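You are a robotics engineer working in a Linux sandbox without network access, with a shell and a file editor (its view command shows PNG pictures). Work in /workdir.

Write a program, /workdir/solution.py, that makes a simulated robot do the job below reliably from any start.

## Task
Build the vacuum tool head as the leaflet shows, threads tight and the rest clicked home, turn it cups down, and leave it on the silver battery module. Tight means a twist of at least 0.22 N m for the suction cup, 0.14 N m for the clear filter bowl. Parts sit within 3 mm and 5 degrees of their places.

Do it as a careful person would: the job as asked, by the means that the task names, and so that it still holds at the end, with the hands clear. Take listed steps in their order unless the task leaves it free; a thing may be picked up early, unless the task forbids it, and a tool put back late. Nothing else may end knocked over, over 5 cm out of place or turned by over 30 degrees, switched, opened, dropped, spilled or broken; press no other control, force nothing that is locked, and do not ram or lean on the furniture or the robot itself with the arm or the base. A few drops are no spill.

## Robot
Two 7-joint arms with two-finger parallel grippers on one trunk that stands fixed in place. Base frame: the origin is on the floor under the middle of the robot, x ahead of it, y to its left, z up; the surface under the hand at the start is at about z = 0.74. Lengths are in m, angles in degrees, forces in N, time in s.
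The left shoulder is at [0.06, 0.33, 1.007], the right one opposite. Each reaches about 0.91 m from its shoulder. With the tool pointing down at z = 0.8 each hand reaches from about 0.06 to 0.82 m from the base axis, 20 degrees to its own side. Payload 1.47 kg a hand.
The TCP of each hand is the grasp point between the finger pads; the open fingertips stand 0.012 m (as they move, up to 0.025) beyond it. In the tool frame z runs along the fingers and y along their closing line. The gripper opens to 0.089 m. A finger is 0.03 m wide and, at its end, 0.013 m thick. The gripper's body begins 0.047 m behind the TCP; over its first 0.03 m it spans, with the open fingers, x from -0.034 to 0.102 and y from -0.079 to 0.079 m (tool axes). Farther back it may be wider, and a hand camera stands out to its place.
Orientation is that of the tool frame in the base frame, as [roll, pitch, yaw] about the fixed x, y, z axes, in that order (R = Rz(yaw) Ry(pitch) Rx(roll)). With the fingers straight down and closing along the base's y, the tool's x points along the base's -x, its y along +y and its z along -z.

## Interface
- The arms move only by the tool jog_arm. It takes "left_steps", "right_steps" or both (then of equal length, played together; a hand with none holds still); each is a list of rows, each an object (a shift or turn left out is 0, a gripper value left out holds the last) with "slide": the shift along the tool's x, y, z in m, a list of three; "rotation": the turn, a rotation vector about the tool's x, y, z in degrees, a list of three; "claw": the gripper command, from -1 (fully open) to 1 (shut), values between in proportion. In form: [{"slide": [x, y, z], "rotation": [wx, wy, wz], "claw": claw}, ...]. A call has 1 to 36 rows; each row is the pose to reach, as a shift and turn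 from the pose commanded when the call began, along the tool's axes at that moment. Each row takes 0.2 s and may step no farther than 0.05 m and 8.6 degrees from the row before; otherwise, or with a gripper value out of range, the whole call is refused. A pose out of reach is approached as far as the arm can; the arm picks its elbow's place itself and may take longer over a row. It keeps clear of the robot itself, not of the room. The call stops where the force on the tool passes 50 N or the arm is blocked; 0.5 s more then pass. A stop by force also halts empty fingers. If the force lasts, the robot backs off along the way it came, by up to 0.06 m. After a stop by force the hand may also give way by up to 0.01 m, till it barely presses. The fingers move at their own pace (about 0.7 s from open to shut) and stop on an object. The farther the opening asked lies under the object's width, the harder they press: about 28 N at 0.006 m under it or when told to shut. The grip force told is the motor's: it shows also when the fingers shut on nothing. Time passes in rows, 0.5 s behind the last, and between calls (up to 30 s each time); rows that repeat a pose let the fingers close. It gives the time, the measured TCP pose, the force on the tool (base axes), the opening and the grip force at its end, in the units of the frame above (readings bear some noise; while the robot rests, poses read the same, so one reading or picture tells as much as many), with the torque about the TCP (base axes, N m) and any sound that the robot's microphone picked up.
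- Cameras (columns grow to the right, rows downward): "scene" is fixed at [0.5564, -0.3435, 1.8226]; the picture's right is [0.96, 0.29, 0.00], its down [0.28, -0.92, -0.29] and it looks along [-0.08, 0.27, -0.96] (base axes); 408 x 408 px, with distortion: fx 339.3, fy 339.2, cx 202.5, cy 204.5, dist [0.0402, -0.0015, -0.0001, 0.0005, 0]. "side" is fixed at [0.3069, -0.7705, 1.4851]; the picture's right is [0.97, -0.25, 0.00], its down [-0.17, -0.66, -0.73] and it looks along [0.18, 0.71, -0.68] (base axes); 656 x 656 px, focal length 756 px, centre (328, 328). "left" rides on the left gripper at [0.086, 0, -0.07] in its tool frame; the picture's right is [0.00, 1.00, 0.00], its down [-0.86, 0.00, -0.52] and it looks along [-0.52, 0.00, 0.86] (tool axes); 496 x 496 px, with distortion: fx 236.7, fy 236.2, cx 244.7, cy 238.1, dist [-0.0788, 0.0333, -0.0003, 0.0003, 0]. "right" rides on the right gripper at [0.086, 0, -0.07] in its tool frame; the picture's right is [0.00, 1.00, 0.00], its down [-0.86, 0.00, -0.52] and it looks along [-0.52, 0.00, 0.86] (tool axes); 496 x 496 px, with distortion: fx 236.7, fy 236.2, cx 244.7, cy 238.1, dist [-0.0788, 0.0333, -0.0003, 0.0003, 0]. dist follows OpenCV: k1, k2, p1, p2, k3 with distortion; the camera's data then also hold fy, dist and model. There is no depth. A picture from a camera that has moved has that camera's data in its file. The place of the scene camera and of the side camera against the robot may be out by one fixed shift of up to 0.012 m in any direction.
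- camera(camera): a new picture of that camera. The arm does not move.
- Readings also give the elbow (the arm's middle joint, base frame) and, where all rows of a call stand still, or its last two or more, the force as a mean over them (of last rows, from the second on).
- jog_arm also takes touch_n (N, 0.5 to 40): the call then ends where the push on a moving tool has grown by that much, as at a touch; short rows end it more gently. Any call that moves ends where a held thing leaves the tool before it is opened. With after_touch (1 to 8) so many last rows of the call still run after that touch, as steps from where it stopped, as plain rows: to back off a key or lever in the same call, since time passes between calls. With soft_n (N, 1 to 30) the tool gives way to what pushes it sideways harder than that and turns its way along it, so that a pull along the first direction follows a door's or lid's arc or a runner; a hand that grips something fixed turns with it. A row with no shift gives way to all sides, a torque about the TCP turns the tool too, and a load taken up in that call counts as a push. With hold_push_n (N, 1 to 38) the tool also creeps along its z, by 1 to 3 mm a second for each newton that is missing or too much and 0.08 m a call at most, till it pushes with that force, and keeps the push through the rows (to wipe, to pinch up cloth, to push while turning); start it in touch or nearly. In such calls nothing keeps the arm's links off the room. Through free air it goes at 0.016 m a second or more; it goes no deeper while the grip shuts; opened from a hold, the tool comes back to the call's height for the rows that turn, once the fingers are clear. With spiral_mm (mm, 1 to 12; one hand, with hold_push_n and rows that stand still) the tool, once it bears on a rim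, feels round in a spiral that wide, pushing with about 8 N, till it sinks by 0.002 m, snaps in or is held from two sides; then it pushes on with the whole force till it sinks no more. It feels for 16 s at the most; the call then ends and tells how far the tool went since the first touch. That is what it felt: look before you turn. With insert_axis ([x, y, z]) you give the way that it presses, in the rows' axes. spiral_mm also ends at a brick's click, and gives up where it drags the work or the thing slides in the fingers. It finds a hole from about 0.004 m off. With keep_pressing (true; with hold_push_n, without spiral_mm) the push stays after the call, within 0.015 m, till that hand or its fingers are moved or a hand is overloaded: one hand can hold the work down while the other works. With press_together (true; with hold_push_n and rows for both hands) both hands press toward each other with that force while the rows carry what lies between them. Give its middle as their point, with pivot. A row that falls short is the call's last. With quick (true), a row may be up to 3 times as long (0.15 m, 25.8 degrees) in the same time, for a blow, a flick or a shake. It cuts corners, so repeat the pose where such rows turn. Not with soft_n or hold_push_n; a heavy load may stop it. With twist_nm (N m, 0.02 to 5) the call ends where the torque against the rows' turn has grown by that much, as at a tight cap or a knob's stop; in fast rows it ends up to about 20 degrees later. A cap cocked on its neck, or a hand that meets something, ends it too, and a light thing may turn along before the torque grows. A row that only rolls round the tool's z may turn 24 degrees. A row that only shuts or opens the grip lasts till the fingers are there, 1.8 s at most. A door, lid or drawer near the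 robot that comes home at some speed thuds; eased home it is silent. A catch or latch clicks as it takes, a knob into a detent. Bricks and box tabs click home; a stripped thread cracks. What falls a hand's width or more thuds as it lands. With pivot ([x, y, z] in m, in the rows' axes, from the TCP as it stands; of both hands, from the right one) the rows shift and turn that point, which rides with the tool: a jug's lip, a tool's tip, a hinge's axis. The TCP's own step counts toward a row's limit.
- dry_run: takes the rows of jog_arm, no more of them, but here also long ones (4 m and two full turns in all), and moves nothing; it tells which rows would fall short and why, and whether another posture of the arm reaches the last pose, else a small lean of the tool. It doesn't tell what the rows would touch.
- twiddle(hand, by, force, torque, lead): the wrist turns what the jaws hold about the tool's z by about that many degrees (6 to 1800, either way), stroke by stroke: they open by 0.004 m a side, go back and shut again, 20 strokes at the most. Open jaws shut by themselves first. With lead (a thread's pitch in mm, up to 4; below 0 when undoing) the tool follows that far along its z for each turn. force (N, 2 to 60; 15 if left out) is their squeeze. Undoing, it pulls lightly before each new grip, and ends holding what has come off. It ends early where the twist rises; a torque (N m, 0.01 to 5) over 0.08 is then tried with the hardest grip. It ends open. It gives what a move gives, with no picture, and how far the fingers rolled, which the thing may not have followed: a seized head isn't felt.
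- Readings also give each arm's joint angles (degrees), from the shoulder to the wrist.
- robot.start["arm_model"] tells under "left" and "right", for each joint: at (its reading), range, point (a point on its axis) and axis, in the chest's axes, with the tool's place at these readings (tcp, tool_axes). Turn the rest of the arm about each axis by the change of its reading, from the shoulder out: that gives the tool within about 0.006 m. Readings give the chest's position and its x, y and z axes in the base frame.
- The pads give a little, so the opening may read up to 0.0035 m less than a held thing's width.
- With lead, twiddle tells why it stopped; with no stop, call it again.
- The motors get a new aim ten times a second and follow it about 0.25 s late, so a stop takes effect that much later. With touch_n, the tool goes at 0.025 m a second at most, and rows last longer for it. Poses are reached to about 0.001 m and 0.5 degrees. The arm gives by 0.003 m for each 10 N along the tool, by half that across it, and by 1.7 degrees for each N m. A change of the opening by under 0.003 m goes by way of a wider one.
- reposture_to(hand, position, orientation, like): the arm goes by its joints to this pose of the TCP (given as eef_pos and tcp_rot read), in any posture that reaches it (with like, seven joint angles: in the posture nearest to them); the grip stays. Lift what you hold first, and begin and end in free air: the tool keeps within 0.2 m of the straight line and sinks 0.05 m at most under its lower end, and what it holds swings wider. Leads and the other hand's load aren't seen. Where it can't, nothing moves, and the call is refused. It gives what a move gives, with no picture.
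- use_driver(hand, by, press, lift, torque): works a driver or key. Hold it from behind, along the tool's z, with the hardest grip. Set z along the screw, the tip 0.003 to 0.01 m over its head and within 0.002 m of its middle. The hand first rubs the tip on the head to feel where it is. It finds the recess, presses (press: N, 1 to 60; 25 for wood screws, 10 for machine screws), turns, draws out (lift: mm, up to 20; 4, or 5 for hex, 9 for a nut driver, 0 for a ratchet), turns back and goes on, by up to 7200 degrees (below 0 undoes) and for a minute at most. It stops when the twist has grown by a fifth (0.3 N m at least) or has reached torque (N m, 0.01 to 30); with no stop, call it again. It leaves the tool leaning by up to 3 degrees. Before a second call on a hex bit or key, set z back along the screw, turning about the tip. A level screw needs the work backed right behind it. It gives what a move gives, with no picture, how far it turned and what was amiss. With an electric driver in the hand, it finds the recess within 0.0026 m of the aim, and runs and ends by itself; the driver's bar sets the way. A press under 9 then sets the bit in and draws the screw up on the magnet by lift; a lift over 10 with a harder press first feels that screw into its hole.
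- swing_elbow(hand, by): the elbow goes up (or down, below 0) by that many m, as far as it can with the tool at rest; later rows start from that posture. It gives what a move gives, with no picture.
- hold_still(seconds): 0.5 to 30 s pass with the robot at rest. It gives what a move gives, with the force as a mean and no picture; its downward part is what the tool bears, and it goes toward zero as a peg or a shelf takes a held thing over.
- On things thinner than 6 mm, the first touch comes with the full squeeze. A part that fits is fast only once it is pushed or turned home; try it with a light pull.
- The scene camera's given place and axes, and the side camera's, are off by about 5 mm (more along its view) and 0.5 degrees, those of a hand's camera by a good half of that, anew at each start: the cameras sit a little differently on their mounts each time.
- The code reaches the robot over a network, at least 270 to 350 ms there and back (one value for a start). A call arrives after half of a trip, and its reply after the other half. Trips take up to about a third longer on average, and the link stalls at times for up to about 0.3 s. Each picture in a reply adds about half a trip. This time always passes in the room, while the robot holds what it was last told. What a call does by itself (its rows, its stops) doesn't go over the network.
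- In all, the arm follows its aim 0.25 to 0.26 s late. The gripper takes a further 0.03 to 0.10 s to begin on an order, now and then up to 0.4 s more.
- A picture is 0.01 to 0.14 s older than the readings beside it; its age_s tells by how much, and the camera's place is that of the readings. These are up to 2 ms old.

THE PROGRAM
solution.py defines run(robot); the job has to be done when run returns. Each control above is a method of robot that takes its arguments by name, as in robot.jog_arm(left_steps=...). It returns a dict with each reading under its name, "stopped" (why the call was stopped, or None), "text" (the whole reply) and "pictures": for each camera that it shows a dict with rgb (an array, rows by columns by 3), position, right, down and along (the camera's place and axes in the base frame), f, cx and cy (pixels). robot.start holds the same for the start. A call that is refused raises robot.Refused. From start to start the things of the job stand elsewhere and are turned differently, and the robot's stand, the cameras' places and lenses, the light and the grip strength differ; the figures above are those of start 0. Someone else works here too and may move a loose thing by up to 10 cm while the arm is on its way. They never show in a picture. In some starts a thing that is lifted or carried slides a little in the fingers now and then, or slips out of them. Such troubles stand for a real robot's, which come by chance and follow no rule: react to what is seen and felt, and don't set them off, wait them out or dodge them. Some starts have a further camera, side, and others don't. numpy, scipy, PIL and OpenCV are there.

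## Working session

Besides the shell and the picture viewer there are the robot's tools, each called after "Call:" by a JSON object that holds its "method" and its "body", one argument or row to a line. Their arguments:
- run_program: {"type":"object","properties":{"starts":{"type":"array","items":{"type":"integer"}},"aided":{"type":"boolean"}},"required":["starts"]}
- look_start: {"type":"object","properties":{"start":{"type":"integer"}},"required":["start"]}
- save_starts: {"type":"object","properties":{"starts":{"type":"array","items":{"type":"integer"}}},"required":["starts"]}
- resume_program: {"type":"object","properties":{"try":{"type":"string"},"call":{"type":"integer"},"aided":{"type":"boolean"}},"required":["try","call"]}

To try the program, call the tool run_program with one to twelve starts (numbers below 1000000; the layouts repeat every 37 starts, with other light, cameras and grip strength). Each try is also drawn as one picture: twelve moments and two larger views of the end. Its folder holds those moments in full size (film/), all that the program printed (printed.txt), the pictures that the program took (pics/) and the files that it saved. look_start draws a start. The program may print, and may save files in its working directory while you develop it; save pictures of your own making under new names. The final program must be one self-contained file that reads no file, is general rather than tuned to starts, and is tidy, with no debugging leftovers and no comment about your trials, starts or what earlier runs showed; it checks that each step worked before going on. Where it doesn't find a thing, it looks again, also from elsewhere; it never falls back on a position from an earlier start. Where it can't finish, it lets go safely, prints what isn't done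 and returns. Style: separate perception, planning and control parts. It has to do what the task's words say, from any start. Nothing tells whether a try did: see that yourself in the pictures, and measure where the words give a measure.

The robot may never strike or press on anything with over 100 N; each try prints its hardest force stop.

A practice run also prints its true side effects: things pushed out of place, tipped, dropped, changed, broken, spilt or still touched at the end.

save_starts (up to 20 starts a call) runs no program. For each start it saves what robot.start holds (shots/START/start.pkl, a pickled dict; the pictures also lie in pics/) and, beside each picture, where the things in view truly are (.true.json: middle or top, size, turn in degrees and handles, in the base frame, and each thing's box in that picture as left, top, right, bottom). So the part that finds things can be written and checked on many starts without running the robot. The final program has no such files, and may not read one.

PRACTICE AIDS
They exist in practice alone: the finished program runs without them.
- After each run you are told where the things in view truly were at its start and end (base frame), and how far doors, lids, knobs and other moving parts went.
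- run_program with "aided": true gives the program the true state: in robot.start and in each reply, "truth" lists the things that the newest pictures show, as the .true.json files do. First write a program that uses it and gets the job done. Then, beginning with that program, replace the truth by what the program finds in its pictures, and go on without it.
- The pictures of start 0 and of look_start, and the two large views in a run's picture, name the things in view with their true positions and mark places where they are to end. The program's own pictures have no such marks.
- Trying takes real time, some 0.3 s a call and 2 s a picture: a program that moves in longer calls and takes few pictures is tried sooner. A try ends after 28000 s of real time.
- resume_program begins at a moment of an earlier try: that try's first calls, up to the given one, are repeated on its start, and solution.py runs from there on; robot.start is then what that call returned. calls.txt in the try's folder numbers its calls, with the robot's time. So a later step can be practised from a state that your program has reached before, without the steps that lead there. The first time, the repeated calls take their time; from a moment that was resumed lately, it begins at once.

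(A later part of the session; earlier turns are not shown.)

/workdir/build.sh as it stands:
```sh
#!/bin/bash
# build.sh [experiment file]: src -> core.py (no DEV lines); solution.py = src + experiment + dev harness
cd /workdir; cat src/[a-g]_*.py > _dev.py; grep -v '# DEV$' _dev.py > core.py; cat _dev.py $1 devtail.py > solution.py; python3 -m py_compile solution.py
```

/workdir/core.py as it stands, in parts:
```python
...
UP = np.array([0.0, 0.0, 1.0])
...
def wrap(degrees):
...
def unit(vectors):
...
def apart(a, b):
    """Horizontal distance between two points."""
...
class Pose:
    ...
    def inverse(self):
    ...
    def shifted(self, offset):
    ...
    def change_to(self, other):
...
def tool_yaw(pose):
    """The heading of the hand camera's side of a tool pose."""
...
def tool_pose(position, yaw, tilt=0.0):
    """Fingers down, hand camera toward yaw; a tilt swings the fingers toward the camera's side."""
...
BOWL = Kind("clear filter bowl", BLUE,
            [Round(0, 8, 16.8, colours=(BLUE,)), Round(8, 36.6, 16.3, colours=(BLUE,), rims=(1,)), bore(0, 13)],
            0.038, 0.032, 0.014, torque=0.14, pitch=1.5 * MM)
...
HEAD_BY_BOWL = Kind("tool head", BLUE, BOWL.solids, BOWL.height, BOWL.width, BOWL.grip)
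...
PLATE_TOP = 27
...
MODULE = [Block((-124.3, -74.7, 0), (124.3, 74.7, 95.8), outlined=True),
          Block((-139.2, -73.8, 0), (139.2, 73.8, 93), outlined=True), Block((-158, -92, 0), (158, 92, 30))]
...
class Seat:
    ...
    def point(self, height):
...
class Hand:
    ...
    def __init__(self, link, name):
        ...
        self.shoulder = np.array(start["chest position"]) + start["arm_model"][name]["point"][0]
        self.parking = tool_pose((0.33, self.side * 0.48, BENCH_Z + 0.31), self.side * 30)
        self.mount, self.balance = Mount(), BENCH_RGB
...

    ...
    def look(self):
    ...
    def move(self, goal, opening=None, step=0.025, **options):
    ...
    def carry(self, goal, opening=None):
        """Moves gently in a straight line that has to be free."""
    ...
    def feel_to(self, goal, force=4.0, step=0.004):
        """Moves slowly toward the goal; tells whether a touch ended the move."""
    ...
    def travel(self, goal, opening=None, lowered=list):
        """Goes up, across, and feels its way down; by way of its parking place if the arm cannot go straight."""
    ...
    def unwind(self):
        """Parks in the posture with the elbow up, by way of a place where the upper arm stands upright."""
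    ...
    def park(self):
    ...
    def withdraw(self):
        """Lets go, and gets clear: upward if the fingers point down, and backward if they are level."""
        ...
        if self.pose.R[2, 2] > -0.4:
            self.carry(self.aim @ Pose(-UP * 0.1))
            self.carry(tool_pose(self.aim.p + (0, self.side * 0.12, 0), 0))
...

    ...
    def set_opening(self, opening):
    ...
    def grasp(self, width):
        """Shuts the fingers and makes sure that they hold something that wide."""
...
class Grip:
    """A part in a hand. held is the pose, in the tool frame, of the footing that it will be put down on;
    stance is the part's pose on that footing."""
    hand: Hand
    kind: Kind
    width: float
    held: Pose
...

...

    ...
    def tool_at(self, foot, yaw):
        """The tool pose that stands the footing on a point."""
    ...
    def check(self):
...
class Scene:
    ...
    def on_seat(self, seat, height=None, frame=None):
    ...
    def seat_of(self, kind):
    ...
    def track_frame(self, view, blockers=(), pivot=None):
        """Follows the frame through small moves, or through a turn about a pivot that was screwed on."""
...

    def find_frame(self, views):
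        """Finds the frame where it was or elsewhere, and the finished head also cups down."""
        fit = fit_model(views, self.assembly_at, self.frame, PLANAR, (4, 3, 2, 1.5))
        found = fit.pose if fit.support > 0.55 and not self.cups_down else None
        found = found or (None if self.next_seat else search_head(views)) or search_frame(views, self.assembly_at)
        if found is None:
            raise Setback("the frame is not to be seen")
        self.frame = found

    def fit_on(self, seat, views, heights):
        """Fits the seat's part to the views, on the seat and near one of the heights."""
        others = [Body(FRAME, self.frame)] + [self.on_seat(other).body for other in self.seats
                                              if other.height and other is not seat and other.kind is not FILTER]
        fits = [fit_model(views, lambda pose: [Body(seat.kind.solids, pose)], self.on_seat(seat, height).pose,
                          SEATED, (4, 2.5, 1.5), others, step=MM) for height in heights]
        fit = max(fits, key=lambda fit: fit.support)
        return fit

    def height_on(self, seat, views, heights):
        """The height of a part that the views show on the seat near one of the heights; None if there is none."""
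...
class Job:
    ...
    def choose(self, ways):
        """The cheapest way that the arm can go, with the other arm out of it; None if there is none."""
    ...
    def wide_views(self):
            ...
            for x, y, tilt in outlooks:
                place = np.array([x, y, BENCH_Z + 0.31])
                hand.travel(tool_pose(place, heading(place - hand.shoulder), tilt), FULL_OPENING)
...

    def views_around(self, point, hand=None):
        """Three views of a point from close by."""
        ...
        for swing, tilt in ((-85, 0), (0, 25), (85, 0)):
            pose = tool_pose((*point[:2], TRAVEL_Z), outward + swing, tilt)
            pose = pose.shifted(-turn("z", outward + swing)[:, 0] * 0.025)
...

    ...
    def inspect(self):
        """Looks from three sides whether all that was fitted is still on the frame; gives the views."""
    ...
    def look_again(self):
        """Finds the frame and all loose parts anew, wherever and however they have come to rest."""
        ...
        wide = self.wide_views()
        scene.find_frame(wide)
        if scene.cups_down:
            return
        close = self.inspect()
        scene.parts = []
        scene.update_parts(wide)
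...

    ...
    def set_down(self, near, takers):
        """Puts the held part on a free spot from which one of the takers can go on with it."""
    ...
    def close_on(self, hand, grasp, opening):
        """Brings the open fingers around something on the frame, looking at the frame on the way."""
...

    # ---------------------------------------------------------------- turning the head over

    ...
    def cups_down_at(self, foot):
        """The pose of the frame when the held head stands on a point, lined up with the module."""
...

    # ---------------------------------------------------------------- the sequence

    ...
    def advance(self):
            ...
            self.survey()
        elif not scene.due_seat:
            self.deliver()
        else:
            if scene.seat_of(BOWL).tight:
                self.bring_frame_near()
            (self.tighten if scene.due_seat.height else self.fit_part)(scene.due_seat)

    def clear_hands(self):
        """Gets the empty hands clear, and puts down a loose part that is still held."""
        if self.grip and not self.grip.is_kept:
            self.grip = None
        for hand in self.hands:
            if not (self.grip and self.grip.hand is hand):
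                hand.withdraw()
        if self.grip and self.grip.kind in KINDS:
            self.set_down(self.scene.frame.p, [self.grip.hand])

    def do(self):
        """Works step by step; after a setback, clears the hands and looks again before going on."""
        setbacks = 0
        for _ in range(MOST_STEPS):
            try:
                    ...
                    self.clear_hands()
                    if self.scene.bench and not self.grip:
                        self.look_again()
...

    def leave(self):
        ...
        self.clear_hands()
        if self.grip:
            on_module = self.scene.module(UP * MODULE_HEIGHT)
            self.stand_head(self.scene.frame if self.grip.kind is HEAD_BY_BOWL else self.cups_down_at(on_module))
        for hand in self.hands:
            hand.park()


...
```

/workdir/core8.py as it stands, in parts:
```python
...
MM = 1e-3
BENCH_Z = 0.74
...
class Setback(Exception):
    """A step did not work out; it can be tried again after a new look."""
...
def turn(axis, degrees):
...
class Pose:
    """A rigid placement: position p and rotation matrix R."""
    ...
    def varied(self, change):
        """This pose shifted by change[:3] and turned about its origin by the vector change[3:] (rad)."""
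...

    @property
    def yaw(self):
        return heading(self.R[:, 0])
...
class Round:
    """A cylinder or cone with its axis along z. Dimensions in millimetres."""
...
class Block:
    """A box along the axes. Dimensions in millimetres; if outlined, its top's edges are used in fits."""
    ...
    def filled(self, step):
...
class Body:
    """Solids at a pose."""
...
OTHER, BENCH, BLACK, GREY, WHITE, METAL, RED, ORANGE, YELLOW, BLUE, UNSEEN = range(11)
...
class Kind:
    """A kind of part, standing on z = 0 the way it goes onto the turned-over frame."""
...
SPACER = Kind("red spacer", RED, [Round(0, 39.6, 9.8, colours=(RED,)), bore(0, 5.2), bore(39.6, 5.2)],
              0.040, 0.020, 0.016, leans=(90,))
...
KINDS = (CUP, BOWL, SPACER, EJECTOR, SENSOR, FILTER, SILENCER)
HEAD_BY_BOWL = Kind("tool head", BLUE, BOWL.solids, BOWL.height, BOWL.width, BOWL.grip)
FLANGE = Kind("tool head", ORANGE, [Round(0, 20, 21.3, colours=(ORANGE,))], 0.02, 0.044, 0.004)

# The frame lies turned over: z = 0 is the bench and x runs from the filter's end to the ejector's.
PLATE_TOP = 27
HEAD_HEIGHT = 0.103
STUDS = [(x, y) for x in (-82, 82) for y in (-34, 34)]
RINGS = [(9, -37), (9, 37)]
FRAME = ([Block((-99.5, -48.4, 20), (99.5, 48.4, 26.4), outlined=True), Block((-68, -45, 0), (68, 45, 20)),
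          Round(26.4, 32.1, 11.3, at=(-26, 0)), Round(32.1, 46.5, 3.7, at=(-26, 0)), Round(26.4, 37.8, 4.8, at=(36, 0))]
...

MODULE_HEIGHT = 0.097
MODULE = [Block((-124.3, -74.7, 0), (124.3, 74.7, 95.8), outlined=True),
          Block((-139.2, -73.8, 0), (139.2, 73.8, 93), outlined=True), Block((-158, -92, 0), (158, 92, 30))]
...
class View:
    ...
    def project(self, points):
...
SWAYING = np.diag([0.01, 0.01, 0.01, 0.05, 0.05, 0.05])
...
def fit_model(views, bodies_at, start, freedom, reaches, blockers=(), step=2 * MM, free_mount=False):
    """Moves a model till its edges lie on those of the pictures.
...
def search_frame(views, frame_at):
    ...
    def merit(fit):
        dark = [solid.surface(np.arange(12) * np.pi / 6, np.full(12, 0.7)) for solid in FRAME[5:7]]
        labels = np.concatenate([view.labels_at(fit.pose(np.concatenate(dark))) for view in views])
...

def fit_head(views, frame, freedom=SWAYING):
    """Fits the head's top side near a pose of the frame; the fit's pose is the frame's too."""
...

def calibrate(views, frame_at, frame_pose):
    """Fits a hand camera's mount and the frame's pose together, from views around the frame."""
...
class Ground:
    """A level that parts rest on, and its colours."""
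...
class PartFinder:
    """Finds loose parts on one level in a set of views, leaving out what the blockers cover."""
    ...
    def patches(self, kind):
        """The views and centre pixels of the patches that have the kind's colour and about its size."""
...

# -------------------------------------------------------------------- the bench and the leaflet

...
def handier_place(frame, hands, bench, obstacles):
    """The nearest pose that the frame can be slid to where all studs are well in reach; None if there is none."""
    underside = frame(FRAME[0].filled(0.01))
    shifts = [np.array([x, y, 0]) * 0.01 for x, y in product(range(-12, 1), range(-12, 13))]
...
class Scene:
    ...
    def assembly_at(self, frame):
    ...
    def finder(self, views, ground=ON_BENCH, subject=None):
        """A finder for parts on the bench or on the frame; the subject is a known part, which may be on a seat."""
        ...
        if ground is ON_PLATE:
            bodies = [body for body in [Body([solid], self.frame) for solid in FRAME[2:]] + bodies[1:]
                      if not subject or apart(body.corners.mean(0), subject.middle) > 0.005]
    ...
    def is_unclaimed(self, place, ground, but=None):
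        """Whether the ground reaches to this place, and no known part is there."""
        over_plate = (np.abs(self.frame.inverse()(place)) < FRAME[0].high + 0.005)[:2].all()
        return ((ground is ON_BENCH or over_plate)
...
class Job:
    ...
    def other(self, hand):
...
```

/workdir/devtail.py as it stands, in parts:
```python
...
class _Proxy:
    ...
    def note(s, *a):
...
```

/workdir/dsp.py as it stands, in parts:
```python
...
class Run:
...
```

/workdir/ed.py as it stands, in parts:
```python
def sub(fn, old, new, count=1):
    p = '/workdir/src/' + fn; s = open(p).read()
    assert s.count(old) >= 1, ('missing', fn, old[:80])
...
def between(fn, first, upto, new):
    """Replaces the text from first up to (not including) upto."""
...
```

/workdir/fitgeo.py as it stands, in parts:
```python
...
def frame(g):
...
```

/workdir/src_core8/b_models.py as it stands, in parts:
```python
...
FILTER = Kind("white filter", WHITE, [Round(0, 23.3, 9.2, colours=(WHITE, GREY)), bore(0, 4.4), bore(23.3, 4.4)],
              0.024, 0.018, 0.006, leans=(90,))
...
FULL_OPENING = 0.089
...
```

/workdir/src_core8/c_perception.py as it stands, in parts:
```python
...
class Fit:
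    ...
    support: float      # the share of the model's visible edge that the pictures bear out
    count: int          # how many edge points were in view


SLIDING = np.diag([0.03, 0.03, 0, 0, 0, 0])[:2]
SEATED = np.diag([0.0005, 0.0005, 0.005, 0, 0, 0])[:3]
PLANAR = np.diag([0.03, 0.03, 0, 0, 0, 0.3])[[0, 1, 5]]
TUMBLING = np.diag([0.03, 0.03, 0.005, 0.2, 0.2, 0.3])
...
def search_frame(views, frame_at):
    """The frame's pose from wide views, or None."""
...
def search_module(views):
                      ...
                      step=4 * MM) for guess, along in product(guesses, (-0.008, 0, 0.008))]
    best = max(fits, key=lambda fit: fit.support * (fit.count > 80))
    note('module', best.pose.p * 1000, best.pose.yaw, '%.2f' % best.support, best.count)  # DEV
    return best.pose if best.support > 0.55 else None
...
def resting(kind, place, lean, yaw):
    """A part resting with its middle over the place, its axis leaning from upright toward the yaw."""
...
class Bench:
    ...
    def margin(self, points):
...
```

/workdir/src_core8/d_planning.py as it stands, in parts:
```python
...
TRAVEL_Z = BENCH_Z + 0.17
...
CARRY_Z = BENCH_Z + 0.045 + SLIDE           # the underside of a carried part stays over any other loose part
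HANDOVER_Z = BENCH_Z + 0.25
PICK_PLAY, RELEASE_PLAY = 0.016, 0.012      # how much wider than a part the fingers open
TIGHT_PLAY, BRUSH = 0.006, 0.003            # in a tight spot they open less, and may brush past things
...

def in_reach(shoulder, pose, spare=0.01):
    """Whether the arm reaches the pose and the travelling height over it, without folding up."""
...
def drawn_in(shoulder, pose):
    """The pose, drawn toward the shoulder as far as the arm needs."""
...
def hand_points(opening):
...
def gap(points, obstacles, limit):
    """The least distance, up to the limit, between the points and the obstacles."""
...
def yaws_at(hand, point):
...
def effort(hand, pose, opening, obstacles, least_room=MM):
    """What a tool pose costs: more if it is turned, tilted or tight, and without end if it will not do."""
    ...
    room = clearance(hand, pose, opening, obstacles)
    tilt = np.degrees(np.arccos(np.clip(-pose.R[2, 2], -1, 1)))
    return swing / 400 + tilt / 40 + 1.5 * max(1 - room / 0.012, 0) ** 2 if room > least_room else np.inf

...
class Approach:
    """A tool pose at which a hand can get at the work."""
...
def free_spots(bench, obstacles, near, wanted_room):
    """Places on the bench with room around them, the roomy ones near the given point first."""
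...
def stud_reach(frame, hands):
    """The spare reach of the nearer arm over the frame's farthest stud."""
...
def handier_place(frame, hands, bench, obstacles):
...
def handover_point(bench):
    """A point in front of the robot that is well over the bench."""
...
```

```bash
cd /workdir && cat > p.py <<'E'
from ed import *
# ---- models
between(B, 'HEAD_BY_BOWL = Kind(', '\n# The frame lies turned over', '''FLANGE = Kind("flange", ORANGE, [Round(0, 20, 21.3, colours=(ORANGE,))], 0.02, 0.044, 0.004)
''')
between(B, 'FRAME = ([Block((-99.5', '\nMODULE_HEIGHT', '''PLATE = Block((-99.5, -48.4, 23), (99.5, 48.4, 26.4), outlined=True)
RAILS = [Block((-72, side * 24, 0), (72, side * 46, 23)) for side in (-1, 1)]
SOCKETS = [Round(26.4, 37, 11.3, at=at) for at in RINGS]
FITTINGS = [Round(26.4, 32.1, 11.3, at=(-26, 0)), Round(32.1, 46.5, 3.7, at=(-26, 0)),
            Round(26.4, 37.8, 4.8, at=(36, 0)), *SOCKETS, *(Round(26.4, 74.6, 3.8, at=at) for at in STUDS)]
FRAME = [PLATE, *RAILS, *FITTINGS]

# The head's top side, cups down: z = 0 is the top of the rails, with the flange between them.
HEAD_TOP = [Block((-99.5, -48.4, -26.4), (99.5, 48.4, -23), outlined=True), Round(-23, -3, 21.3, rims=(1,))]
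TURNED_OVER = Pose(R=turn("x", 180))

# Points of the finished head that show a telling colour: the colours, how much each point counts, and the points.
HEAD_MARKS = [((RED,), 1.5, [(x, y, z) for x, y in STUDS for z in (34, 47, 60)]),
              ((BLACK,), 1.0, [(x, y, z) for x, y in STUDS for z in (86, 98)]),
              ((ORANGE,), 2.0, [(x, y, 4) for x, y in ((12, 0), (-12, 0), (0, 12), (0, -12))]),
              ((BLUE,), 1.0, [(-26, 0, 38), (-26, 0, 56), *product((-55, -35, 35, 55), (-8, 8), [13])]),
              ((YELLOW,), 1.0, [(36, 0, 34), (36, 0, 46)]),
              ((GREY, WHITE), 0.6, [*product((-92, 92), (-15, 15), [25]), *product((-55, 0, 55), (-38, 38), [25])])]
''')
sub(C, 'for solid in FRAME[5:7]]', 'for solid in SOCKETS]')
sub(D, 'underside = frame(FRAME[0].filled(0.01))', 'underside = frame(PLATE.filled(0.01))')
sub(F, 'for solid in FRAME[2:]]', 'for solid in FITTINGS]')
sub(F, 'FRAME[0].high + 0.005', 'PLATE.high + 0.005')
# ---- perception
between(C, 'def fit_head(views, frame', 'def calibrate(', '')
sub(C, '# -------------------------------------------------------------------- the bench and the leaflet', '''# -------------------------------------------------------------------- the finished head

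def fit_head(views, head_at, frame):
    """Fits the whole head near a pose of its frame."""
    fits = [fit_model(views, head_at, frame, SWAYING, reaches, step=3 * MM)
            for reaches in ((5, 4, 2.5, 1.5), (16, 12, 8, 6, 4, 2.5, 1.5))]
    return max(fits, key=lambda fit: fit.support * (fit.count > 80))


class HeadFinder:
    """Finds the head however it rests: poses are drawn by lot, and those that match its colours best are varied."""
    POINTS = np.array([point for _, _, points in HEAD_MARKS for point in points]) * MM
    GROUPS = np.array([group for group, (_, _, points) in enumerate(HEAD_MARKS) for _ in points])
    EXTREMES = np.r_[RAILS[0].corners, RAILS[1].corners, [(x * MM, y * MM, HEAD_HEIGHT) for x, y in STUDS]]

    def __init__(self, views, blockers):
        self.views, self.finder = views, PartFinder(views, blockers, Ground(BENCH_Z + 0.05))
        self.random = np.random.default_rng(len(views))

    def merit_maps(self, labels, blur):
        """What a mark of each group gains at each pixel; the last map is for a mark behind the plate."""
        behind = -0.7 * (labels == BENCH)
        maps = [behind + weight * (np.isin(labels, colours) - 0.15 * (labels != UNSEEN))
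                for colours, weight, _ in HEAD_MARKS] + [behind]
        return np.array([np.pad(cv2.GaussianBlur(each, (0, 0), blur)[1:-1, 1:-1], 1) for each in maps])

    def merits(self, places, turns, blur):
        points, total = places[:, None] + self.POINTS @ turns.as_matrix().transpose(0, 2, 1), 0
        for view, labels in zip(self.views, self.finder.labels):
            sight = turns.inv().apply(view.pose.p - places)[:, None] - self.POINTS
            share = (0.025 - self.POINTS[:, 2:]) / sight[..., 2:]
            hidden = (share[..., 0] > 0) & (np.abs(self.POINTS + share * sight) < PLATE.high).all(-1)
            column, row = np.clip(view.project(points), 0, np.array(labels.shape[::-1]) - 1).astype(int).T
            total = total + self.merit_maps(labels, blur)[np.where(hidden, -1, self.GROUPS).T, row, column].sum(0)
        return total

    def draw(self, count):
        """Poses that rest on the bench or the module, with a spacer or the flange on a patch of its colour."""
        marks = {SPACER: [(x, y, 47) for x, y in STUDS], FLANGE: [(0, 0, 4)]}
        sights = [(view.pose.p, place - view.pose.p, np.array(marks[kind][index % len(marks[kind])]) * MM)
                  for kind in marks for view, _, place in self.finder.patches(kind) for index in range(4)]
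        if not sights:
            raise Setback("the head is not to be seen")
        eyes, rays, marks = np.array(sights)[self.random.integers(len(sights), size=count)].transpose(1, 0, 2)
        rolls = self.random.choice((0, 90, 180, 180, 270), count) + self.random.normal(0, 10, count)
        turns = Rotation.from_euler("xyz", np.c_[rolls, self.random.normal(0, 30, count),
                                                 self.random.uniform(0, 360, count)], degrees=True)
        marks, lowest = turns.apply(marks), (turns.as_matrix()[:, 2] @ self.EXTREMES.T).min(1)
        heights = BENCH_Z + self.random.choice((0, 0, MODULE_HEIGHT), count) - lowest + marks[:, 2]
        return eyes + rays * ((heights - eyes[:, 2]) / rays[:, 2])[:, None] - marks, turns

    def guesses(self, count):
        """The likeliest poses of the frame; no two are alike."""
        places, turns = self.draw(16000)
        best = np.argsort(-self.merits(places, turns, 6))[:100]
        places, turns = places[best], turns[best]
        for spread in 0.8 ** np.arange(10):
            changes = self.random.normal(0, spread, (100, 20, 6)) * (np.arange(20) > 0)[:, None]
            places = np.repeat(places, 20, axis=0) + 0.012 * changes[..., :3].reshape(-1, 3)
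            turns = Rotation.from_rotvec(0.15 * changes[..., 3:].reshape(-1, 3)) * turns[np.repeat(range(100), 20)]
            merits = self.merits(places, turns, 1.5 + 4 * spread)
            best = merits.reshape(100, 20).argmax(1) + 20 * np.arange(100)
            places, turns, merits = places[best], turns[best], merits[best]
        poses = []
        for index in np.argsort(-merits):
            pose = Pose(places[index], turns[index].as_matrix())
            if all(np.abs(pose(self.POINTS) - other(self.POINTS)).max() > 0.02 for other in poses[:count]):
                poses.append(pose)
        return poses[:count]


# -------------------------------------------------------------------- the bench and the leaflet''')
sub(F, '''    @property
    def fixtures(self):''', '''    def head_at(self, frame):
        return self.assembly_at(frame) + [Body(HEAD_TOP, frame @ TURNED_OVER)]

    @property
    def fixtures(self):''')
E
python p.py && ./build.sh && cp core8.py solution.py && cat > t_head.py <<'E'
import sys,time
from dsp import *
r=Run(28,123); sc=r.scene
for s in sc.seats: s.height=s.home
true=np.array([(0.522,0.052,0.798),(0.589,0.048,0.798),(0.512,-0.084,0.887),(0.58,-0.089,0.887)])
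for calls in (r.calls[-11:-6],r.calls[-6:]):
    views=[r.view(n) for n in calls]; t=time.time()
    hf=HeadFinder(views,[sc.leaflet]); g=hf.guesses(4); print('t',time.time()-t)
    for p in g:
        f=fit_head(views,sc.head_at,p)
        e=lambda p: np.linalg.norm(p(np.array([(x,y,47) for x,y in STUDS])*MM)[:,None]-true,axis=2).min(1).mean()*1000
        print(p.p*1000,p.R[:,2],'merit %.1f'%hf.merits(p.p[None],Rotation.from_matrix(p.R[None]),2)[0],'err %.1f -> %.1f'%(e(p),e(f.pose)),'%.2f'%f.support,f.count,'bowl',f.pose((-0.026,0,0.046))*1000)
    print('t',time.time()-t)
E
export OMP_NUM_THREADS=1 OPENBLAS_NUM_THREADS=1; python t_head.py
```

```text
t 7.109230041503906
[549.62   3.32 878.23] [-0.   -0.57 -0.82] merit 61.6 err 6.5 -> 1.8 0.71 1480 bowl [548.77 -40.82 857.55]
[548.53   3.02 877.95] [ 0.03 -0.58 -0.81] merit 61.2 err 7.5 -> 1.8 0.66 1531 bowl [551.22   2.86 829.43]
[545.33  -0.18 866.61] [ 0.02 -0.68 -0.73] merit 60.4 err 19.5 -> 7.5 0.48 1563 bowl [550.76  -2.31 825.06]
[547.79  -0.15 867.2 ] [-0.01 -0.69 -0.73] merit 59.7 err 18.8 -> 1.8 0.71 1480 bowl [548.76 -40.84 857.52]
t 18.736417531967163
t 7.99359917640686
[536.7   -2.03 867.01] [ 0.27 -0.56 -0.78] merit 26.8 err 16.5 -> 1.4 0.59 1074 bowl [551.26   3.29 829.25]
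[543.03  -1.12 875.63] [ 0.15 -0.55 -0.82] merit 26.0 err 11.5 -> 1.4 0.66 1088 bowl [548.92 -40.4  857.24]
[548.08   7.02 873.56] [-0.09 -0.57 -0.82] merit 25.7 err 10.3 -> 1.4 0.66 1087 bowl [548.92 -40.44 857.15]
[546.91   6.21 873.65] [-0.05 -0.56 -0.83] merit 24.7 err 10.3 -> 1.4 0.60 1074 bowl [551.29   3.29 829.24]
t 17.79512333869934
```

```bash
cd /workdir && cat > p.py <<'E'
from ed import *
# ---- perception
sub(C, '''    count: int          # how many edge points were in view
''', '''    count: int          # how many edge points were in view


def best_fit(fits):
    return max(fits, key=lambda fit: fit.support * (fit.count > 80))
''')
sub(C, '''    best = max(fits, key=lambda fit: fit.support * (fit.count > 80))
    note('module\'''', '''    best = best_fit(fits)
    note('module\'''')
between(C, 'def fit_head(views, head_at', 'class HeadFinder', '''def fit_head(views, head_at, frame):
    """Fits the whole head near a pose of its frame."""
    return best_fit(fit_model(views, head_at, frame, SWAYING, reaches, step=3 * MM)
                    for reaches in ((5, 4, 2.5, 1.5), (16, 12, 8, 6, 4, 2.5, 1.5)))


''')
sub(C, '''        return poses[:count]

''', '''        return poses[:count]


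def search_head(views, head_at, blockers):
    """The best fit of the finished head, wherever and however it rests."""
    fit = best_fit(fit_head(views, head_at, guess) for guess in HeadFinder(views, blockers).guesses(4))
    return best_fit([fit, fit_head(views, head_at, fit.pose @ HALF_TURN)])

''')
sub(B, '''TURNED_OVER = Pose(R=turn("x", 180))''', '''TURNED_OVER, HALF_TURN = Pose(R=turn("x", 180)), Pose(R=turn("z", 180))''')
# ---- planning
sub(D, '''HANDOVER_Z = BENCH_Z + 0.25
''', '''HANDOVER_Z, LOOKOUT_Z = BENCH_Z + 0.25, BENCH_Z + 0.31
''')
sub(D, '''def in_reach(shoulder''', '''def at_height(pose, z):
    return Pose((*pose.p[:2], z), pose.R)


def backed_off(pose, distance):
    return pose @ Pose(-UP * distance)


def plumb(pose):
    """The tool pose turned by the shortest way till the fingers point down."""
    axis = pose.R[:, 2]
    return pose.varied(np.r_[0, 0, 0, unit(np.cross(axis, -UP)) * np.radians(tilt_of(pose))])


def tilt_of(pose):
    return float(np.degrees(np.arccos(np.clip(-pose.R[2, 2], -1, 1))))


def in_reach(shoulder''')
sub(D, '''    tilt = np.degrees(np.arccos(np.clip(-pose.R[2, 2], -1, 1)))
    return swing / 400 + tilt / 40 +''', '''    return swing / 400 + tilt_of(pose) / 40 +''')
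open('/workdir/src/' + D, 'a').write('''# -------------------------------------------------------------------- handling the head

STAND_OFF = 0.12    # from how far the hand looks at a handle


@dataclass(eq=False)
class Handle:
    """A place where the fingers can hold the head."""
    tool: Pose          # in the frame's coordinates
    width: float
    opening: float
    slack: float        # how far short of that pose the fingertips may meet the head
    stance: Pose        # the frame's pose on the footing that the head is put down on
    name = "tool head"


def edge_handle(side):
    """A long edge of a head that lies on its side. It is put down leaning so far that it settles on its rails."""
    return Handle(Pose((-0.024, side * 0.048, 0.013), turn("x", side * 90)), 0.027, 0.052, 0.008,
                  Pose(UP * 0.0325, turn("x", side * 45)))


BY_FLANGE = Handle(Pose(R=turn("z", 90)), FLANGE.width, 0.066, 0.016, Pose(UP * HEAD_HEIGHT) @ TURNED_OVER)
BY_BOWL = Handle(grasp_pose(BOWL, np.array([-26, 0, PLATE_TOP]) * MM, 90), BOWL.width, 0.04, 0.004, Pose())
HANDLES = (BY_FLANGE, BY_BOWL, edge_handle(1), edge_handle(-1))


@dataclass
class HeadPick(Approach):
    handle: Handle


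def handle_effort(hand, pose, handle, obstacles):
    """What it costs to go in to a handle along the tool's axis, or out from it."""
    if tilt_of(pose) > 65:
        return np.inf
    return max(effort(hand, backed_off(pose, back), handle.opening, obstacles) for back in (0, STAND_OFF))


def head_picks(frame, hands, obstacles):
    for hand, handle, spin in product(hands, HANDLES, (Pose(), HALF_TURN)):
        pose = frame @ handle.tool @ spin
        detour = handle is not BY_FLANGE or hand.name != "right"
        yield HeadPick(hand, pose, handle_effort(hand, pose, handle, obstacles) + detour, handle)


def head_rests(grip, bench, obstacles):
    """The ways to put the held head down on a roomy place of the bench."""
    near = np.r_[grip.pose.p[:2], BENCH_Z]
    for spot in free_spots(bench, obstacles, near, 0.17)[:30:2]:
        for yaw in yaws_at(grip.hand, spot)[::3]:
            pose = grip.tool_at(spot, yaw)
            plate = (pose @ grip.held)(PLATE.filled(0.02))
            if gap(plate, obstacles, 0.03) > 0.02 and bench.margin(plate).min() > 0.02:
                cost = handle_effort(grip.hand, pose, grip.kind, obstacles) + 3 * apart(spot, near)
                yield Approach(grip.hand, pose, cost - 10 * min(bench.margin(plate).min(), gap(plate, obstacles, 0.08)))


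''')
# ---- control
sub(E, "BENCH_Z + 0.31), self.side * 30)", "LOOKOUT_Z), self.side * 30)")
sub(E, "self.carry(self.aim @ Pose(-UP * 0.1))", "self.carry(backed_off(self.aim, 0.1))")
sub(E, '''    """A part in a hand. held is the pose, in the tool frame, of the footing that it will be put down on;
    stance is the part's pose on that footing."""
    hand: Hand
    kind: Kind
''', '''    """A part, or the head by one of its handles, in a hand. held is the pose, in the tool frame, of the
    footing that it will be put down on; stance is its own pose on that footing."""
    hand: Hand
    kind: Kind | Handle
''')
# ---- scene
between(F, '''    @property
    def fixtures(self):''', '''    @property
    def next_seat''', '''    @property
    def fixtures(self):
        return self.assembly_at(self.frame) + [Body(MODULE, self.module)]

    def surroundings(self, but=None):
        """All that stands on the bench apart from the frame."""
        loose = [part.body for part in self.parts if part is not but]
        return [Body(MODULE, self.module), *loose] + ([self.leaflet] if self.leaflet else [])

    def obstacles(self, but=None):
        return self.assembly_at(self.frame) + self.surroundings(but)

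''')
between(F, '''    @property
    def cups_down''', '''    @property
    def delivered''', '''    @property
    def on_its_back(self):
        """Whether the frame lies flat on the bench with its studs up."""
        return self.frame.R[2, 2] > 0.997 and abs(self.frame.p[2] - BENCH_Z) < 0.008

''')
between(F, '    def find_frame(self, views):', '    def fit_on(', '''    def find_frame(self, views):
        """Finds the frame on its back, where it was or elsewhere."""
        level = Pose((*self.frame.p[:2], BENCH_Z), turn("z", self.frame.yaw))
        fit = fit_model(views, self.assembly_at, level, PLANAR, (4, 3, 2, 1.5))
        found = fit.pose if fit.support > 0.55 else search_frame(views, self.assembly_at)
        note('find frame %.2f' % fit.support, found and (found.p * 1000, found.yaw, found.R[2, 2]))  # DEV
        if found is None:
            raise Setback("the frame is not to be seen")
        self.frame = found

    def find_head(self, views, least):
        """Finds the finished head, however it rests."""
        fit = search_head(views, self.head_at, [self.leaflet] if self.leaflet else [])
        note('find head %.2f' % fit.support, fit.count, fit.pose.p * 1000, fit.pose.R[:, 0], fit.pose.R[:, 2])  # DEV
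        if fit.support < least:
            raise Setback("the head is not to be seen")
        self.frame = fit.pose

''')
# ---- job
sub(G, "place = np.array([x, y, BENCH_Z + 0.31])", "place = np.array([x, y, LOOKOUT_Z])")
sub(G, "def views_around(self, point, hand=None):", "def views_around(self, point, hand=None, z=TRAVEL_Z):")
sub(G, "pose = tool_pose((*point[:2], TRAVEL_Z), outward + swing, tilt)", "pose = tool_pose((*point[:2], z), outward + swing, tilt)")
sub(G, '''        scene.find_frame(wide)
        if scene.cups_down:
            return
        close = self.inspect()
''', '''        if not scene.due_seat:
            scene.find_head(wide, 0.1)
            scene.find_head(self.views_around(scene.frame.p, z=LOOKOUT_Z) + wide, 0.45)
            self.hook(None, 'found')  # DEV
            if not scene.on_its_back:
                return
        scene.find_frame(wide)
        close = self.inspect()
''')
between(G, '    # ---------------------------------------------------------------- turning the head over', '    # ---------------------------------------------------------------- the sequence', '''    # ---------------------------------------------------------------- handling the head

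    def hold_head(self, hand, handle, frame):
        hand.grasp(handle.width)
        held = hand.pose.inverse() @ frame @ handle.stance.inverse()
        self.grip = Grip(hand, handle, handle.width, held, handle.stance)

    def lift_by_bowl(self, height):
        """Takes the head by its bowl, closing along the frame so that its weight cannot swing it."""
        scene, hand = self.scene, self.left
        bowl = scene.on_seat(scene.seat_of(BOWL))
        for each in self.hands:
            each.unwind()
        self.close_on(hand, grasp_pose(BOWL, bowl.pose.p, wrap(2 * scene.frame.yaw + 180) / 2), BY_BOWL.opening)
        self.hold_head(hand, BY_BOWL, scene.frame)
        hand.carry(hand.aim.shifted(UP * height))

    def close_on_handle(self, hand, handle, frame):
        """Looks at the head, feels its way in to the handle, and shuts the fingers there."""
        fit = fit_head([hand.look()], self.scene.head_at, frame)
        note('head', frame.change_to(fit.pose) * [1000, 1000, 1000, 57.3, 57.3, 57.3], '%.2f' % fit.support, fit.count)  # DEV
        if fit.support < 0.45:
            raise Setback("the head is not where it should be")
        goal = fit.pose @ handle.tool
        goal = goal if goal.R[:, 1] @ hand.pose.R[:, 1] > 0 else goal @ HALF_TURN
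        hand.carry(backed_off(goal, 0.05))
        if hand.feel_to(goal, force=3, step=0.002):
            note('touched', (goal.inverse() @ hand.pose).p * 1000)  # DEV
            if np.linalg.norm(hand.pose.p - goal.p) > handle.slack:
                raise Setback("the fingers met something at the head")
            hand.move(backed_off(hand.aim, 0.005))
        self.hold_head(hand, handle, fit.pose)

    def raise_head(self):
        """Lifts the held head clear of the module, and turns the fingers straight down."""
        hand = self.grip.hand
        hand.carry(drawn_in(hand.shoulder, at_height(hand.aim, max(hand.aim.p[2], HANDOVER_Z))))
        hand.carry(drawn_in(hand.shoulder, plumb(hand.aim)))
        self.grip.check()

    def pick_head(self):
        """Takes the head, however it rests, by the handle that is easiest to get at."""
        scene = self.scene
        way = self.choose(head_picks(scene.frame, self.hands, scene.surroundings()))
        if way is None:
            raise Setback("the head cannot be reached")
        hand, before = way.hand, backed_off(way.pose, STAND_OFF)
        note('PICK HEAD', hand.name, HANDLES.index(way.handle), way.pose.p * 1000, way.pose.R[:, 2], tool_yaw(way.pose), '%.2f' % way.cost)  # DEV
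        hand.travel(drawn_in(hand.shoulder, at_height(before, max(before.p[2], LOOKOUT_Z))), way.handle.opening)
        hand.carry(before)
        self.close_on_handle(hand, way.handle, scene.frame)
        self.raise_head()

    def hand_over(self):
        """Turns the head on its end in front of the robot, where the right hand takes it by its flange."""
        giver, taker, grip = self.left, self.right, self.grip
        upright = tool_pose(handover_point(self.scene.bench), 0)
        sideways = Pose(upright.p, turn("x", -90) @ upright.R)
        giver.carry(upright.shifted(-upright.R @ grip.held.p * [1, 1, 0]))
        giver.carry(sideways.shifted(-sideways.R @ grip.held.p))
        grip.check()
        taker.carry(backed_off(Pose(grip.pose.p, turn("x", 90) @ upright.R), STAND_OFF), BY_FLANGE.opening)
        self.hook(None, 'sideways')  # DEV
        grip.check()
        self.close_on_handle(taker, BY_FLANGE, grip.pose)
        giver.withdraw()
        giver.park()
        taker.carry(upright)

    def stand_head(self, resting, over=0.03, leeway=0.02):
        """Carries the head to over the tool pose at which it should rest, lowers it till it touches, and lets go."""
        grip, hand = self.grip, self.grip.hand
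        hand.carry(at_height(resting, max(resting.p[2] + over, hand.aim.p[2])))
        grip.check()
        touched = hand.feel_to(resting.shifted(-UP * 0.02), force=5, step=0.002)
        grip.check()
        note('stood', touched, (hand.pose.p - resting.p) * 1000)  # DEV
        if not touched or hand.pose.p[2] > resting.p[2] + leeway:
            raise Setback("the head has not come to stand")
        self.scene.frame, self.grip = resting @ grip.held @ grip.stance, None
        hand.set_opening(grip.width + 0.008)
        hand.carry(backed_off(hand.aim, 0.1))

    def put_head_down(self):
        """Puts the held head on a free place of the bench."""
        self.raise_head()
        way = self.choose(head_rests(self.grip, self.scene.bench, self.scene.surroundings()))
        if way is None:
            raise Setback("there is no room to put the head down")
        note('PUT HEAD', way.pose.p * 1000, way.pose.R[:, 2], tool_yaw(way.pose), '%.2f' % way.cost)  # DEV
        way.hand.travel(drawn_in(way.hand.shoulder, at_height(way.pose, HANDOVER_Z)))
        way.hand.carry(way.pose.shifted(UP * 0.06))
        self.stand_head(way.pose, leeway=0.06)
        way.hand.carry(drawn_in(way.hand.shoulder, at_height(way.hand.aim, LOOKOUT_Z)))

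    def stand_on_module(self):
        """Stands the head, held by its flange, on the module and lined up with it; then looks how it stands."""
        scene, grip = self.scene, self.grip
        yaw = grip.pose.yaw + wrap(2 * (scene.module.yaw - grip.pose.yaw)) / 2
        self.hook(None, 'turned')  # DEV
        self.stand_head(grip.tool_at(scene.module(UP * MODULE_HEIGHT), yaw))
        fit = fit_head([grip.hand.look()], scene.head_at, scene.frame)
        note('stands', scene.frame.change_to(fit.pose) * [1000, 1000, 1000, 57.3, 57.3, 57.3], '%.2f' % fit.support, fit.count)  # DEV
        if fit.support < 0.5:
            raise Setback("the head does not stand where it was put")
        scene.frame = fit.pose

    def bring_frame_near(self):
        """Moves the frame closer if a stud is at the very end of the arms' reach."""
        scene = self.scene
        if stud_reach(scene.frame, self.hands) > 0.02:
            return
        place = handier_place(scene.frame, self.hands, scene.bench, scene.surroundings())
        note('SHIFT FRAME', scene.frame.p, place and place.p)  # DEV
        if place is not None:
            self.lift_by_bowl(0.015)
            self.stand_head(self.grip.tool_at(place.p, place.yaw), 0.015)
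            scene.track_frame(self.left.look())

    def deliver(self):
        """Gets the head cups down onto the module or, from an awkward place, first onto the bench."""
        scene = self.scene
        if scene.on_its_back:
            self.inspect()
            if scene.next_seat:
                raise Setback(f"the {scene.next_seat.kind.name} is no longer on the frame")
            self.lift_by_bowl(0.12)
            self.hook(None, 'lifted')  # DEV
            self.hand_over()
        else:
            self.pick_head()
        if self.grip.hand is self.right and self.grip.kind is BY_FLANGE:
            self.stand_on_module()
        else:
            self.put_head_down()
            self.look_again()

''')
between(G, '    def clear_hands(self):', '    def do(self):', '''    def clear_hands(self):
        """Gets the empty hands clear, and puts down what is still held."""
        if self.grip and not self.grip.is_kept:
            self.grip = None
        for hand in self.hands:
            if not (self.grip and self.grip.hand is hand):
                hand.withdraw()
        if self.grip and self.grip.kind in HANDLES:
            self.other(self.grip.hand).park()
            self.put_head_down()
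        elif self.grip:
            self.set_down(self.scene.frame.p, [self.grip.hand])

''')
sub(G, "if self.scene.bench and not self.grip:", "if self.scene.bench:")
sub(G, '''        if self.grip:
            on_module = self.scene.module(UP * MODULE_HEIGHT)
            self.stand_head(self.scene.frame if self.grip.kind is HEAD_BY_BOWL else self.cups_down_at(on_module))
''', '')
E
python p.py && ./build.sh && cp core8.py solution.py && python lint.py core.py | grep -v 'unused local'; python --version; grep -n 'PLATE.filled\|def handier_place' -B1 -A1 src/d_planning.py | head; tail -c 300 src/c_perception.py | cat -A | tail -4
```

```text
unused globals ['run']
unknown attr self POINTS 851
unknown attr self POINTS 849
unknown attr self POINTS 852
unknown attr self EXTREMES 869
unknown attr self POINTS 853
unknown attr self GROUPS 855
unknown attr self POINTS 888
unknown attr self POINTS 888
long lines []
Python 3.13.15
147-
148:def handier_place(frame, hands, bench, obstacles):
149-    """The nearest pose that the frame can be slid to where all studs are well in reach; None if there is none."""
150:    underside = frame(PLATE.filled(0.01))
151-    shifts = [np.array([x, y, 0]) * 0.01 for x, y in product(range(-12, 1), range(-12, 13))]
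--
362-            pose = grip.tool_at(spot, yaw)
363:            plate = (pose @ grip.held)(PLATE.filled(0.02))
364-            if gap(plate, obstacles, 0.03) > 0.02 and bench.margin(plate).min() > 0.02:
    middle = np.r_[(best.min(0) + best.max(0)) / 2, BENCH_Z]$
    return Body([Block((0, -half, 0), (100, half, 305))], Pose(middle, turn("z", best_yaw) @ turn("y", 29)))$
$
$
```

```bash
cd /workdir && cat > t_head2.py <<'E'
import sys,time,core8
from dsp import *
for st in map(int,sys.argv[1:]):
    r=Run(28,st); sc=r.scene
    for s in sc.seats: s.height=s.home
    for n,o,d in zip(r.calls[-2:],(0.066,0.052),(0.12,0.116)):
        v=r.view(n,o); out=[]
        for spin in (Pose(),HALF_TURN):
            g=v.tool@Pose(UP*d)@spin@BY_FLANGE.tool.inverse()
            f=fit_head([v],sc.head_at,g); out.append('new %.2f %d %s'%(f.support,f.count,(v.tool.inverse()@f.pose).p*1000))
        f=core8.fit_head([v],core8.Pose(g.p,g.R))
        print(st,n,*out,'old %.2f %d %s'%(f.support,f.count,v.tool.inverse()(f.pose.p)*1000),flush=True)
E
export OMP_NUM_THREADS=1 OPENBLAS_NUM_THREADS=1; (python t_head2.py 120 121 122 124 125 > /tmp/a.txt 2>&1 &) ; python t_head2.py 126 127 128 129 131 133; sleep 3; cat /tmp/a.txt
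```

```text
126 805 new 0.68 298 [ -0.14  -0.25 118.23] new 0.71 299 [ -0.18  -0.24 118.27] old 0.90 228 [ -0.41  -0.1  118.18]
126 824 new 0.68 307 [ -2.21  -2.49 110.8 ] new 0.69 307 [ -2.27  -2.52 110.79] old 0.84 228 [ -2.41  -2.49 110.83]
127 749 new 0.76 312 [  0.23   0.63 120.03] new 0.73 312 [  0.11   0.73 120.19] old 0.87 228 [  0.61   0.44 119.57]
127 768 new 0.72 320 [  0.5   -0.54 115.81] new 0.70 319 [  0.58  -0.56 115.82] old 0.86 228 [  0.45  -0.42 115.78]
128 780 new 0.70 303 [  1.78  -0.43 118.63] new 0.69 302 [  1.77  -0.43 118.74] old 0.80 228 [  1.88  -0.47 118.32]
128 799 new 0.66 308 [  0.08  -1.28 111.16] new 0.66 308 [  0.11  -1.19 111.17] old 0.86 228 [  0.2   -1.11 111.13]
129 717 new 0.71 299 [  3.48   0.23 116.29] new 0.69 300 [  3.47   0.25 116.4 ] old 0.77 229 [  4.18   0.35 115.78]
129 736 new 0.77 318 [  0.41  -1.83 110.27] new 0.78 319 [  0.41  -1.81 110.28] old 0.86 228 [  0.5   -1.63 110.32]
131 734 new 0.80 310 [ -1.66  -0.67 119.06] new 0.78 309 [ -1.69  -0.67 119.04] old 0.86 228 [ -1.86  -0.73 119.13]
131 755 new 0.78 308 [  1.93   0.05 113.52] new 0.77 306 [  2.34   0.1  113.51] old 0.90 228 [  2.06   0.03 113.52]
133 660 new 0.64 310 [  1.75  -0.82 117.96] new 0.68 307 [  1.9   -0.75 117.85] old 0.81 228 [  0.95  -0.98 119.23]
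133 679 new 0.66 309 [  1.08   0.71 115.22] new 0.68 310 [  1.08   0.71 115.25] old 0.80 228 [  0.72   0.95 115.39]
120 739 new 0.69 299 [  1.27  -1.84 117.66] new 0.73 300 [  1.36  -1.82 117.59] old 0.79 228 [  1.35  -1.78 117.68]
120 758 new 0.72 307 [ -0.72   0.47 114.99] new 0.72 307 [ -0.71   0.43 114.99] old 0.87 228 [ -0.62   0.24 115.03]
121 747 new 0.70 318 [ -0.53  -0.89 118.49] new 0.72 318 [ -0.3   -0.89 118.35] old 0.79 228 [ -0.36  -0.87 118.47]
121 766 new 0.74 313 [ -1.57  -1.53 113.42] new 0.75 311 [ -1.49  -1.56 113.4 ] old 0.81 228 [ -2.04  -1.46 113.47]
122 780 new 0.70 301 [  0.84  -0.2  119.92] new 0.68 299 [  1.14  -0.49 118.67] old 0.85 228 [  0.82  -0.93 120.02]
122 799 new 0.75 303 [ -0.34   0.79 113.81] new 0.73 302 [ -0.29   0.75 113.82] old 0.81 228 [ -0.87   0.65 114.  ]
124 679 new 0.78 307 [  0.86  -0.4  118.51] new 0.81 307 [  0.87  -0.42 118.47] old 0.80 228 [  1.23  -0.28 118.1 ]
124 698 new 0.80 308 [ -0.95  -0.09 109.97] new 0.81 308 [ -0.94  -0.09 109.95] old 0.80 228 [ -0.57   0.21 110.01]
125 728 new 0.74 292 [  2.9   -1.95 118.83] new 0.73 293 [  2.93  -1.95 118.93] old 0.66 228 [  2.    -2.26 121.66]
125 747 new 0.73 308 [ -0.24  -0.2  113.59] new 0.74 308 [ -0.24  -0.18 113.61] old 0.91 228 [ -0.13  -0.08 113.61]
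```

```bash
cd /workdir && cat > e13_body.py <<'E'


def true_head(robot, scene):
    truth = robot.camera(camera='scene')['truth']; things = {}
    for t in truth:
        if 'centre' in t: things.setdefault(t['name'], []).append(t['centre'])
    model = [(s.kind.name, s.point(s.home) + UP * s.kind.height / 2) for s in scene.seats if s.kind is not FILTER] + [('tool head frame', UP * 0.038)]
    seen = [(n, np.array(c)) for n, cs in things.items() for c in cs if any(n == m for m, _ in model)]
    if 'tool head frame' not in things or len(seen) < 5: return None, []
    B = np.array([c for _, c in seen]); A = np.array([p for _, p in model]); same = np.array([[n == m for m, _ in model] for n, _ in seen]); best = None
    for R in Rotation.random(60, random_state=1).as_matrix():
        pose = Pose(things['tool head frame'][0] - R @ (UP * 0.038), R)
        for k in range(8):
            d = np.where(same, np.linalg.norm(B[:, None] - pose(A), axis=2), 9); j = d.argmin(1); e = d.min(1); w = 1 / (1 + (e / (0.1 * 0.6 ** k)) ** 2)
            a, b = np.average(A[j], 0, w), np.average(B, 0, w); R = Rotation.align_vectors(B - b, A[j] - a, w)[0].as_matrix(); pose = Pose(b - R @ a, R)
        c = np.minimum(e, 0.02).sum()
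        if best is None or c < best[0]: best = c, pose, [(n, (b * 1000).round()) for (n, b), x in zip(seen, e) if x > 0.006]
    return best[1:]
def dropper(robot, job, count, seed):
    import sys
    rng = np.random.default_rng(seed); state = dict(left=count, phase=None)
    def let_fall(hand, where):
        state['left'] -= 1; state['phase'] = None; note('DROP', where, job.grip.pose.p * 1000, 'tilt %.0f' % tilt_of(hand.pose))
        hand.set_opening(min(job.grip.width + 0.02, FULL_OPENING)); robot.hold_still(seconds=1)
        raise Setback('the held thing left the tool (on purpose)')
    carry = Hand.carry
    def carrying(hand, goal, opening=None):
        who = sys._getframe(1).f_code.co_name; grip = job.grip
        if grip and grip.hand is hand and state['left'] > 0 and not job.scene.due_seat:
            turning = np.linalg.norm(hand.aim.change_to(goal)[3:]) > 1.2
            phase = (hand.name + (' turn' if turning else ' carry')) if who == 'hand_over' else 'module' if who == 'stand_head' and sys._getframe(2).f_code.co_name == 'stand_on_module' else None
            if phase == 'module' and state['phase'] != 'module' and rng.random() < 0.5:
                yaw = rng.uniform(-1, 1) * 40; up = tool_pose(handover_point(job.scene.bench), 0)
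                carry(hand, up); carry(hand, Pose(up.p, turn('z', yaw) @ turn('x', rng.uniform(15, 60)) @ up.R)); let_fall(hand, 'tilted')
            if phase == 'module':
                y = job.scene.module.p[1] + 0.139 + rng.uniform(-0.075, 0.11); a, b = hand.aim, goal
                if a.p[1] < y: a = at_height(tool_pose(handover_point(job.scene.bench), 0), HANDOVER_Z)
                share = np.clip((y - a.p[1]) / (b.p[1] - a.p[1]), 0, 1); carry(hand, a.varied(a.change_to(b) * share)); let_fall(hand, 'edge %.0f' % ((y - job.scene.module.p[1] - 0.139) * 1000))
            if phase and phase == state['phase']:
                carry(hand, hand.aim.varied(hand.aim.change_to(goal) * rng.uniform(0.1, 0.9))); let_fall(hand, phase)
        carry(hand, goal, opening)
    Hand.carry = carrying
    def hook(seat, where):
        if where == 'lifted': state['phase'] = rng.choice(['left carry', 'left turn', 'right turn', 'module'], p=[.05, .45, .3, .2])
        if where == 'found':
            pose, off = true_head(robot, job.scene)
            if pose is None: return note('TRUE none')
            err = job.scene.frame.change_to(pose); note('TRUE', pose.p * 1000, pose.R[:, 0], pose.R[:, 2], 'err %.1f mm %.1f deg' % (np.linalg.norm(err[:3]) * 1000, np.degrees(np.linalg.norm(err[3:]))), 'OFF %s' % off if off else '')
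            if np.linalg.norm(err[:3]) > 0.015 or np.linalg.norm(err[3:]) > 0.2: note('WRONG'); job.scene.frame = pose
    job.hook = hook
    advance = job.advance
    def advancing():
        try: advance()
        except Setback as s:
            if 'on purpose' not in str(s): raise
            job.clear_hands(); job.look_again()
    job.advance = advancing
def experiment(robot):
    global MOST_STEPS
    MOST_STEPS = 70
    job = Job(robot); dropper(robot, job, 6, int(robot.start['left_eef_pos'][0] * 1e4))
    for stage in (job.do, job.leave):
        try:
            stage()
        except Setback as reason:
            print(f"Giving up, as {reason}.")
    print("Not done: " + "; ".join(job.undone()) + "." if job.undone() else "The head is built and stands on the module.")
E
cat > t_pl2.py <<'E'
import time
from dsp import *
r=Run(28,123); sc=r.scene
for s in sc.seats: s.height=s.home
class H:
    def __init__(s,name,y): s.name=name; s.shoulder=np.array([0.06,y,1.007])
    swing_of=Hand.swing_of
hands=[H('right',-0.33),H('left',0.33)]
rng=np.random.default_rng(0)
def rest(R,xy):
    p=Pose((*xy,0),R); low=np.concatenate([b.corners for b in sc.head_at(p)])[:,2].min(); return p.shifted(UP*(BENCH_Z-low))
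print('module',sc.module.p)
for name,R in (('side',turn('x',86)),('down',turn('x',180)),('slant',turn('y',33)@turn('x',180)),('slant55',turn('y',55)@turn('x',180)),('up30',turn('y',30)),('roll60',turn('x',120))):
    out=[]
    for yaw in range(0,360,45):
        f=rest(turn('z',yaw)@R,(0.52,0.12)); t=time.time()
        w=min(head_picks(f,hands,sc.surroundings()),key=lambda w:w.cost); s='%s%d %.1f'%(w.hand.name[0],HANDLES.index(w.handle),w.cost)
        if w.cost<9 and yaw%180==0:
            w.hand.pose=plumb(w.pose); g=Grip(w.hand,w.handle,w.handle.width,w.pose.inverse()@f@w.handle.stance.inverse(),w.handle.stance)
            b=min(head_rests(g,sc.bench,sc.surroundings()),key=lambda w:w.cost); s+=' -> %s %.0f %.1f (%.1fs)'%(b.pose.p,tool_yaw(b.pose),b.cost,time.time()-t)
        out.append(s)
    print(name,*out,sep=' | ')
for h in HANDLES:
    print('room',gap(h.tool(hand_points(h.opening)),sc.head_at(Pose()),0.02)*1000)
E
export OMP_NUM_THREADS=1 OPENBLAS_NUM_THREADS=1; python t_pl2.py
```

```text
module [ 0.56 -0.25  0.74]
side | l2 1.2 -> [0.54 0.18 0.82] -20 0.4 (0.2s) | r2 1.1 | r2 1.2 | l2 1.2 | l2 1.2 -> [0.54 0.07 0.82] -55 0.5 (0.2s) | r2 1.1 | r2 1.2 | l2 1.2
down | r0 0.1 -> [0.55 0.1  0.84] 41 -0.7 (0.2s) | r0 0.2 | r0 0.1 | r0 0.0 | r0 0.1 -> [0.55 0.1  0.84] 41 -0.7 (0.2s) | r0 0.2 | r0 0.1 | r0 0.0
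slant | r0 inf | l0 1.9 | l0 1.9 | r0 0.8 | r0 0.9 -> [0.55 0.1  0.84] 41 -0.7 (0.2s) | r0 1.0 | r0 0.9 | r0 0.8
slant55 | r0 inf | l0 2.5 | l0 2.4 | l0 2.5 | r0 1.5 -> [0.55 0.1  0.84] 41 -0.7 (0.2s) | r0 1.6 | r0 1.5 | r0 inf
up30 | r0 inf | l1 1.8 | l1 1.8 | r1 1.8 | r1 1.9 -> [0.57 0.08 0.81] 41 -0.6 (0.2s) | l1 1.8 | l1 1.8 | r1 1.8
roll60 | l2 1.8 -> [0.54 0.13 0.82] -25 0.5 (0.2s) | r2 1.8 | r0 1.6 | r0 1.5 | r0 1.6 -> [0.55 0.1  0.84] 41 -0.7 (0.2s) | l2 1.9 | r2 1.9 | l2 1.8
room 3.7582494218574674
room 0.5730406114409746
room 6.7356758951523865
room 6.7356758951523865
```

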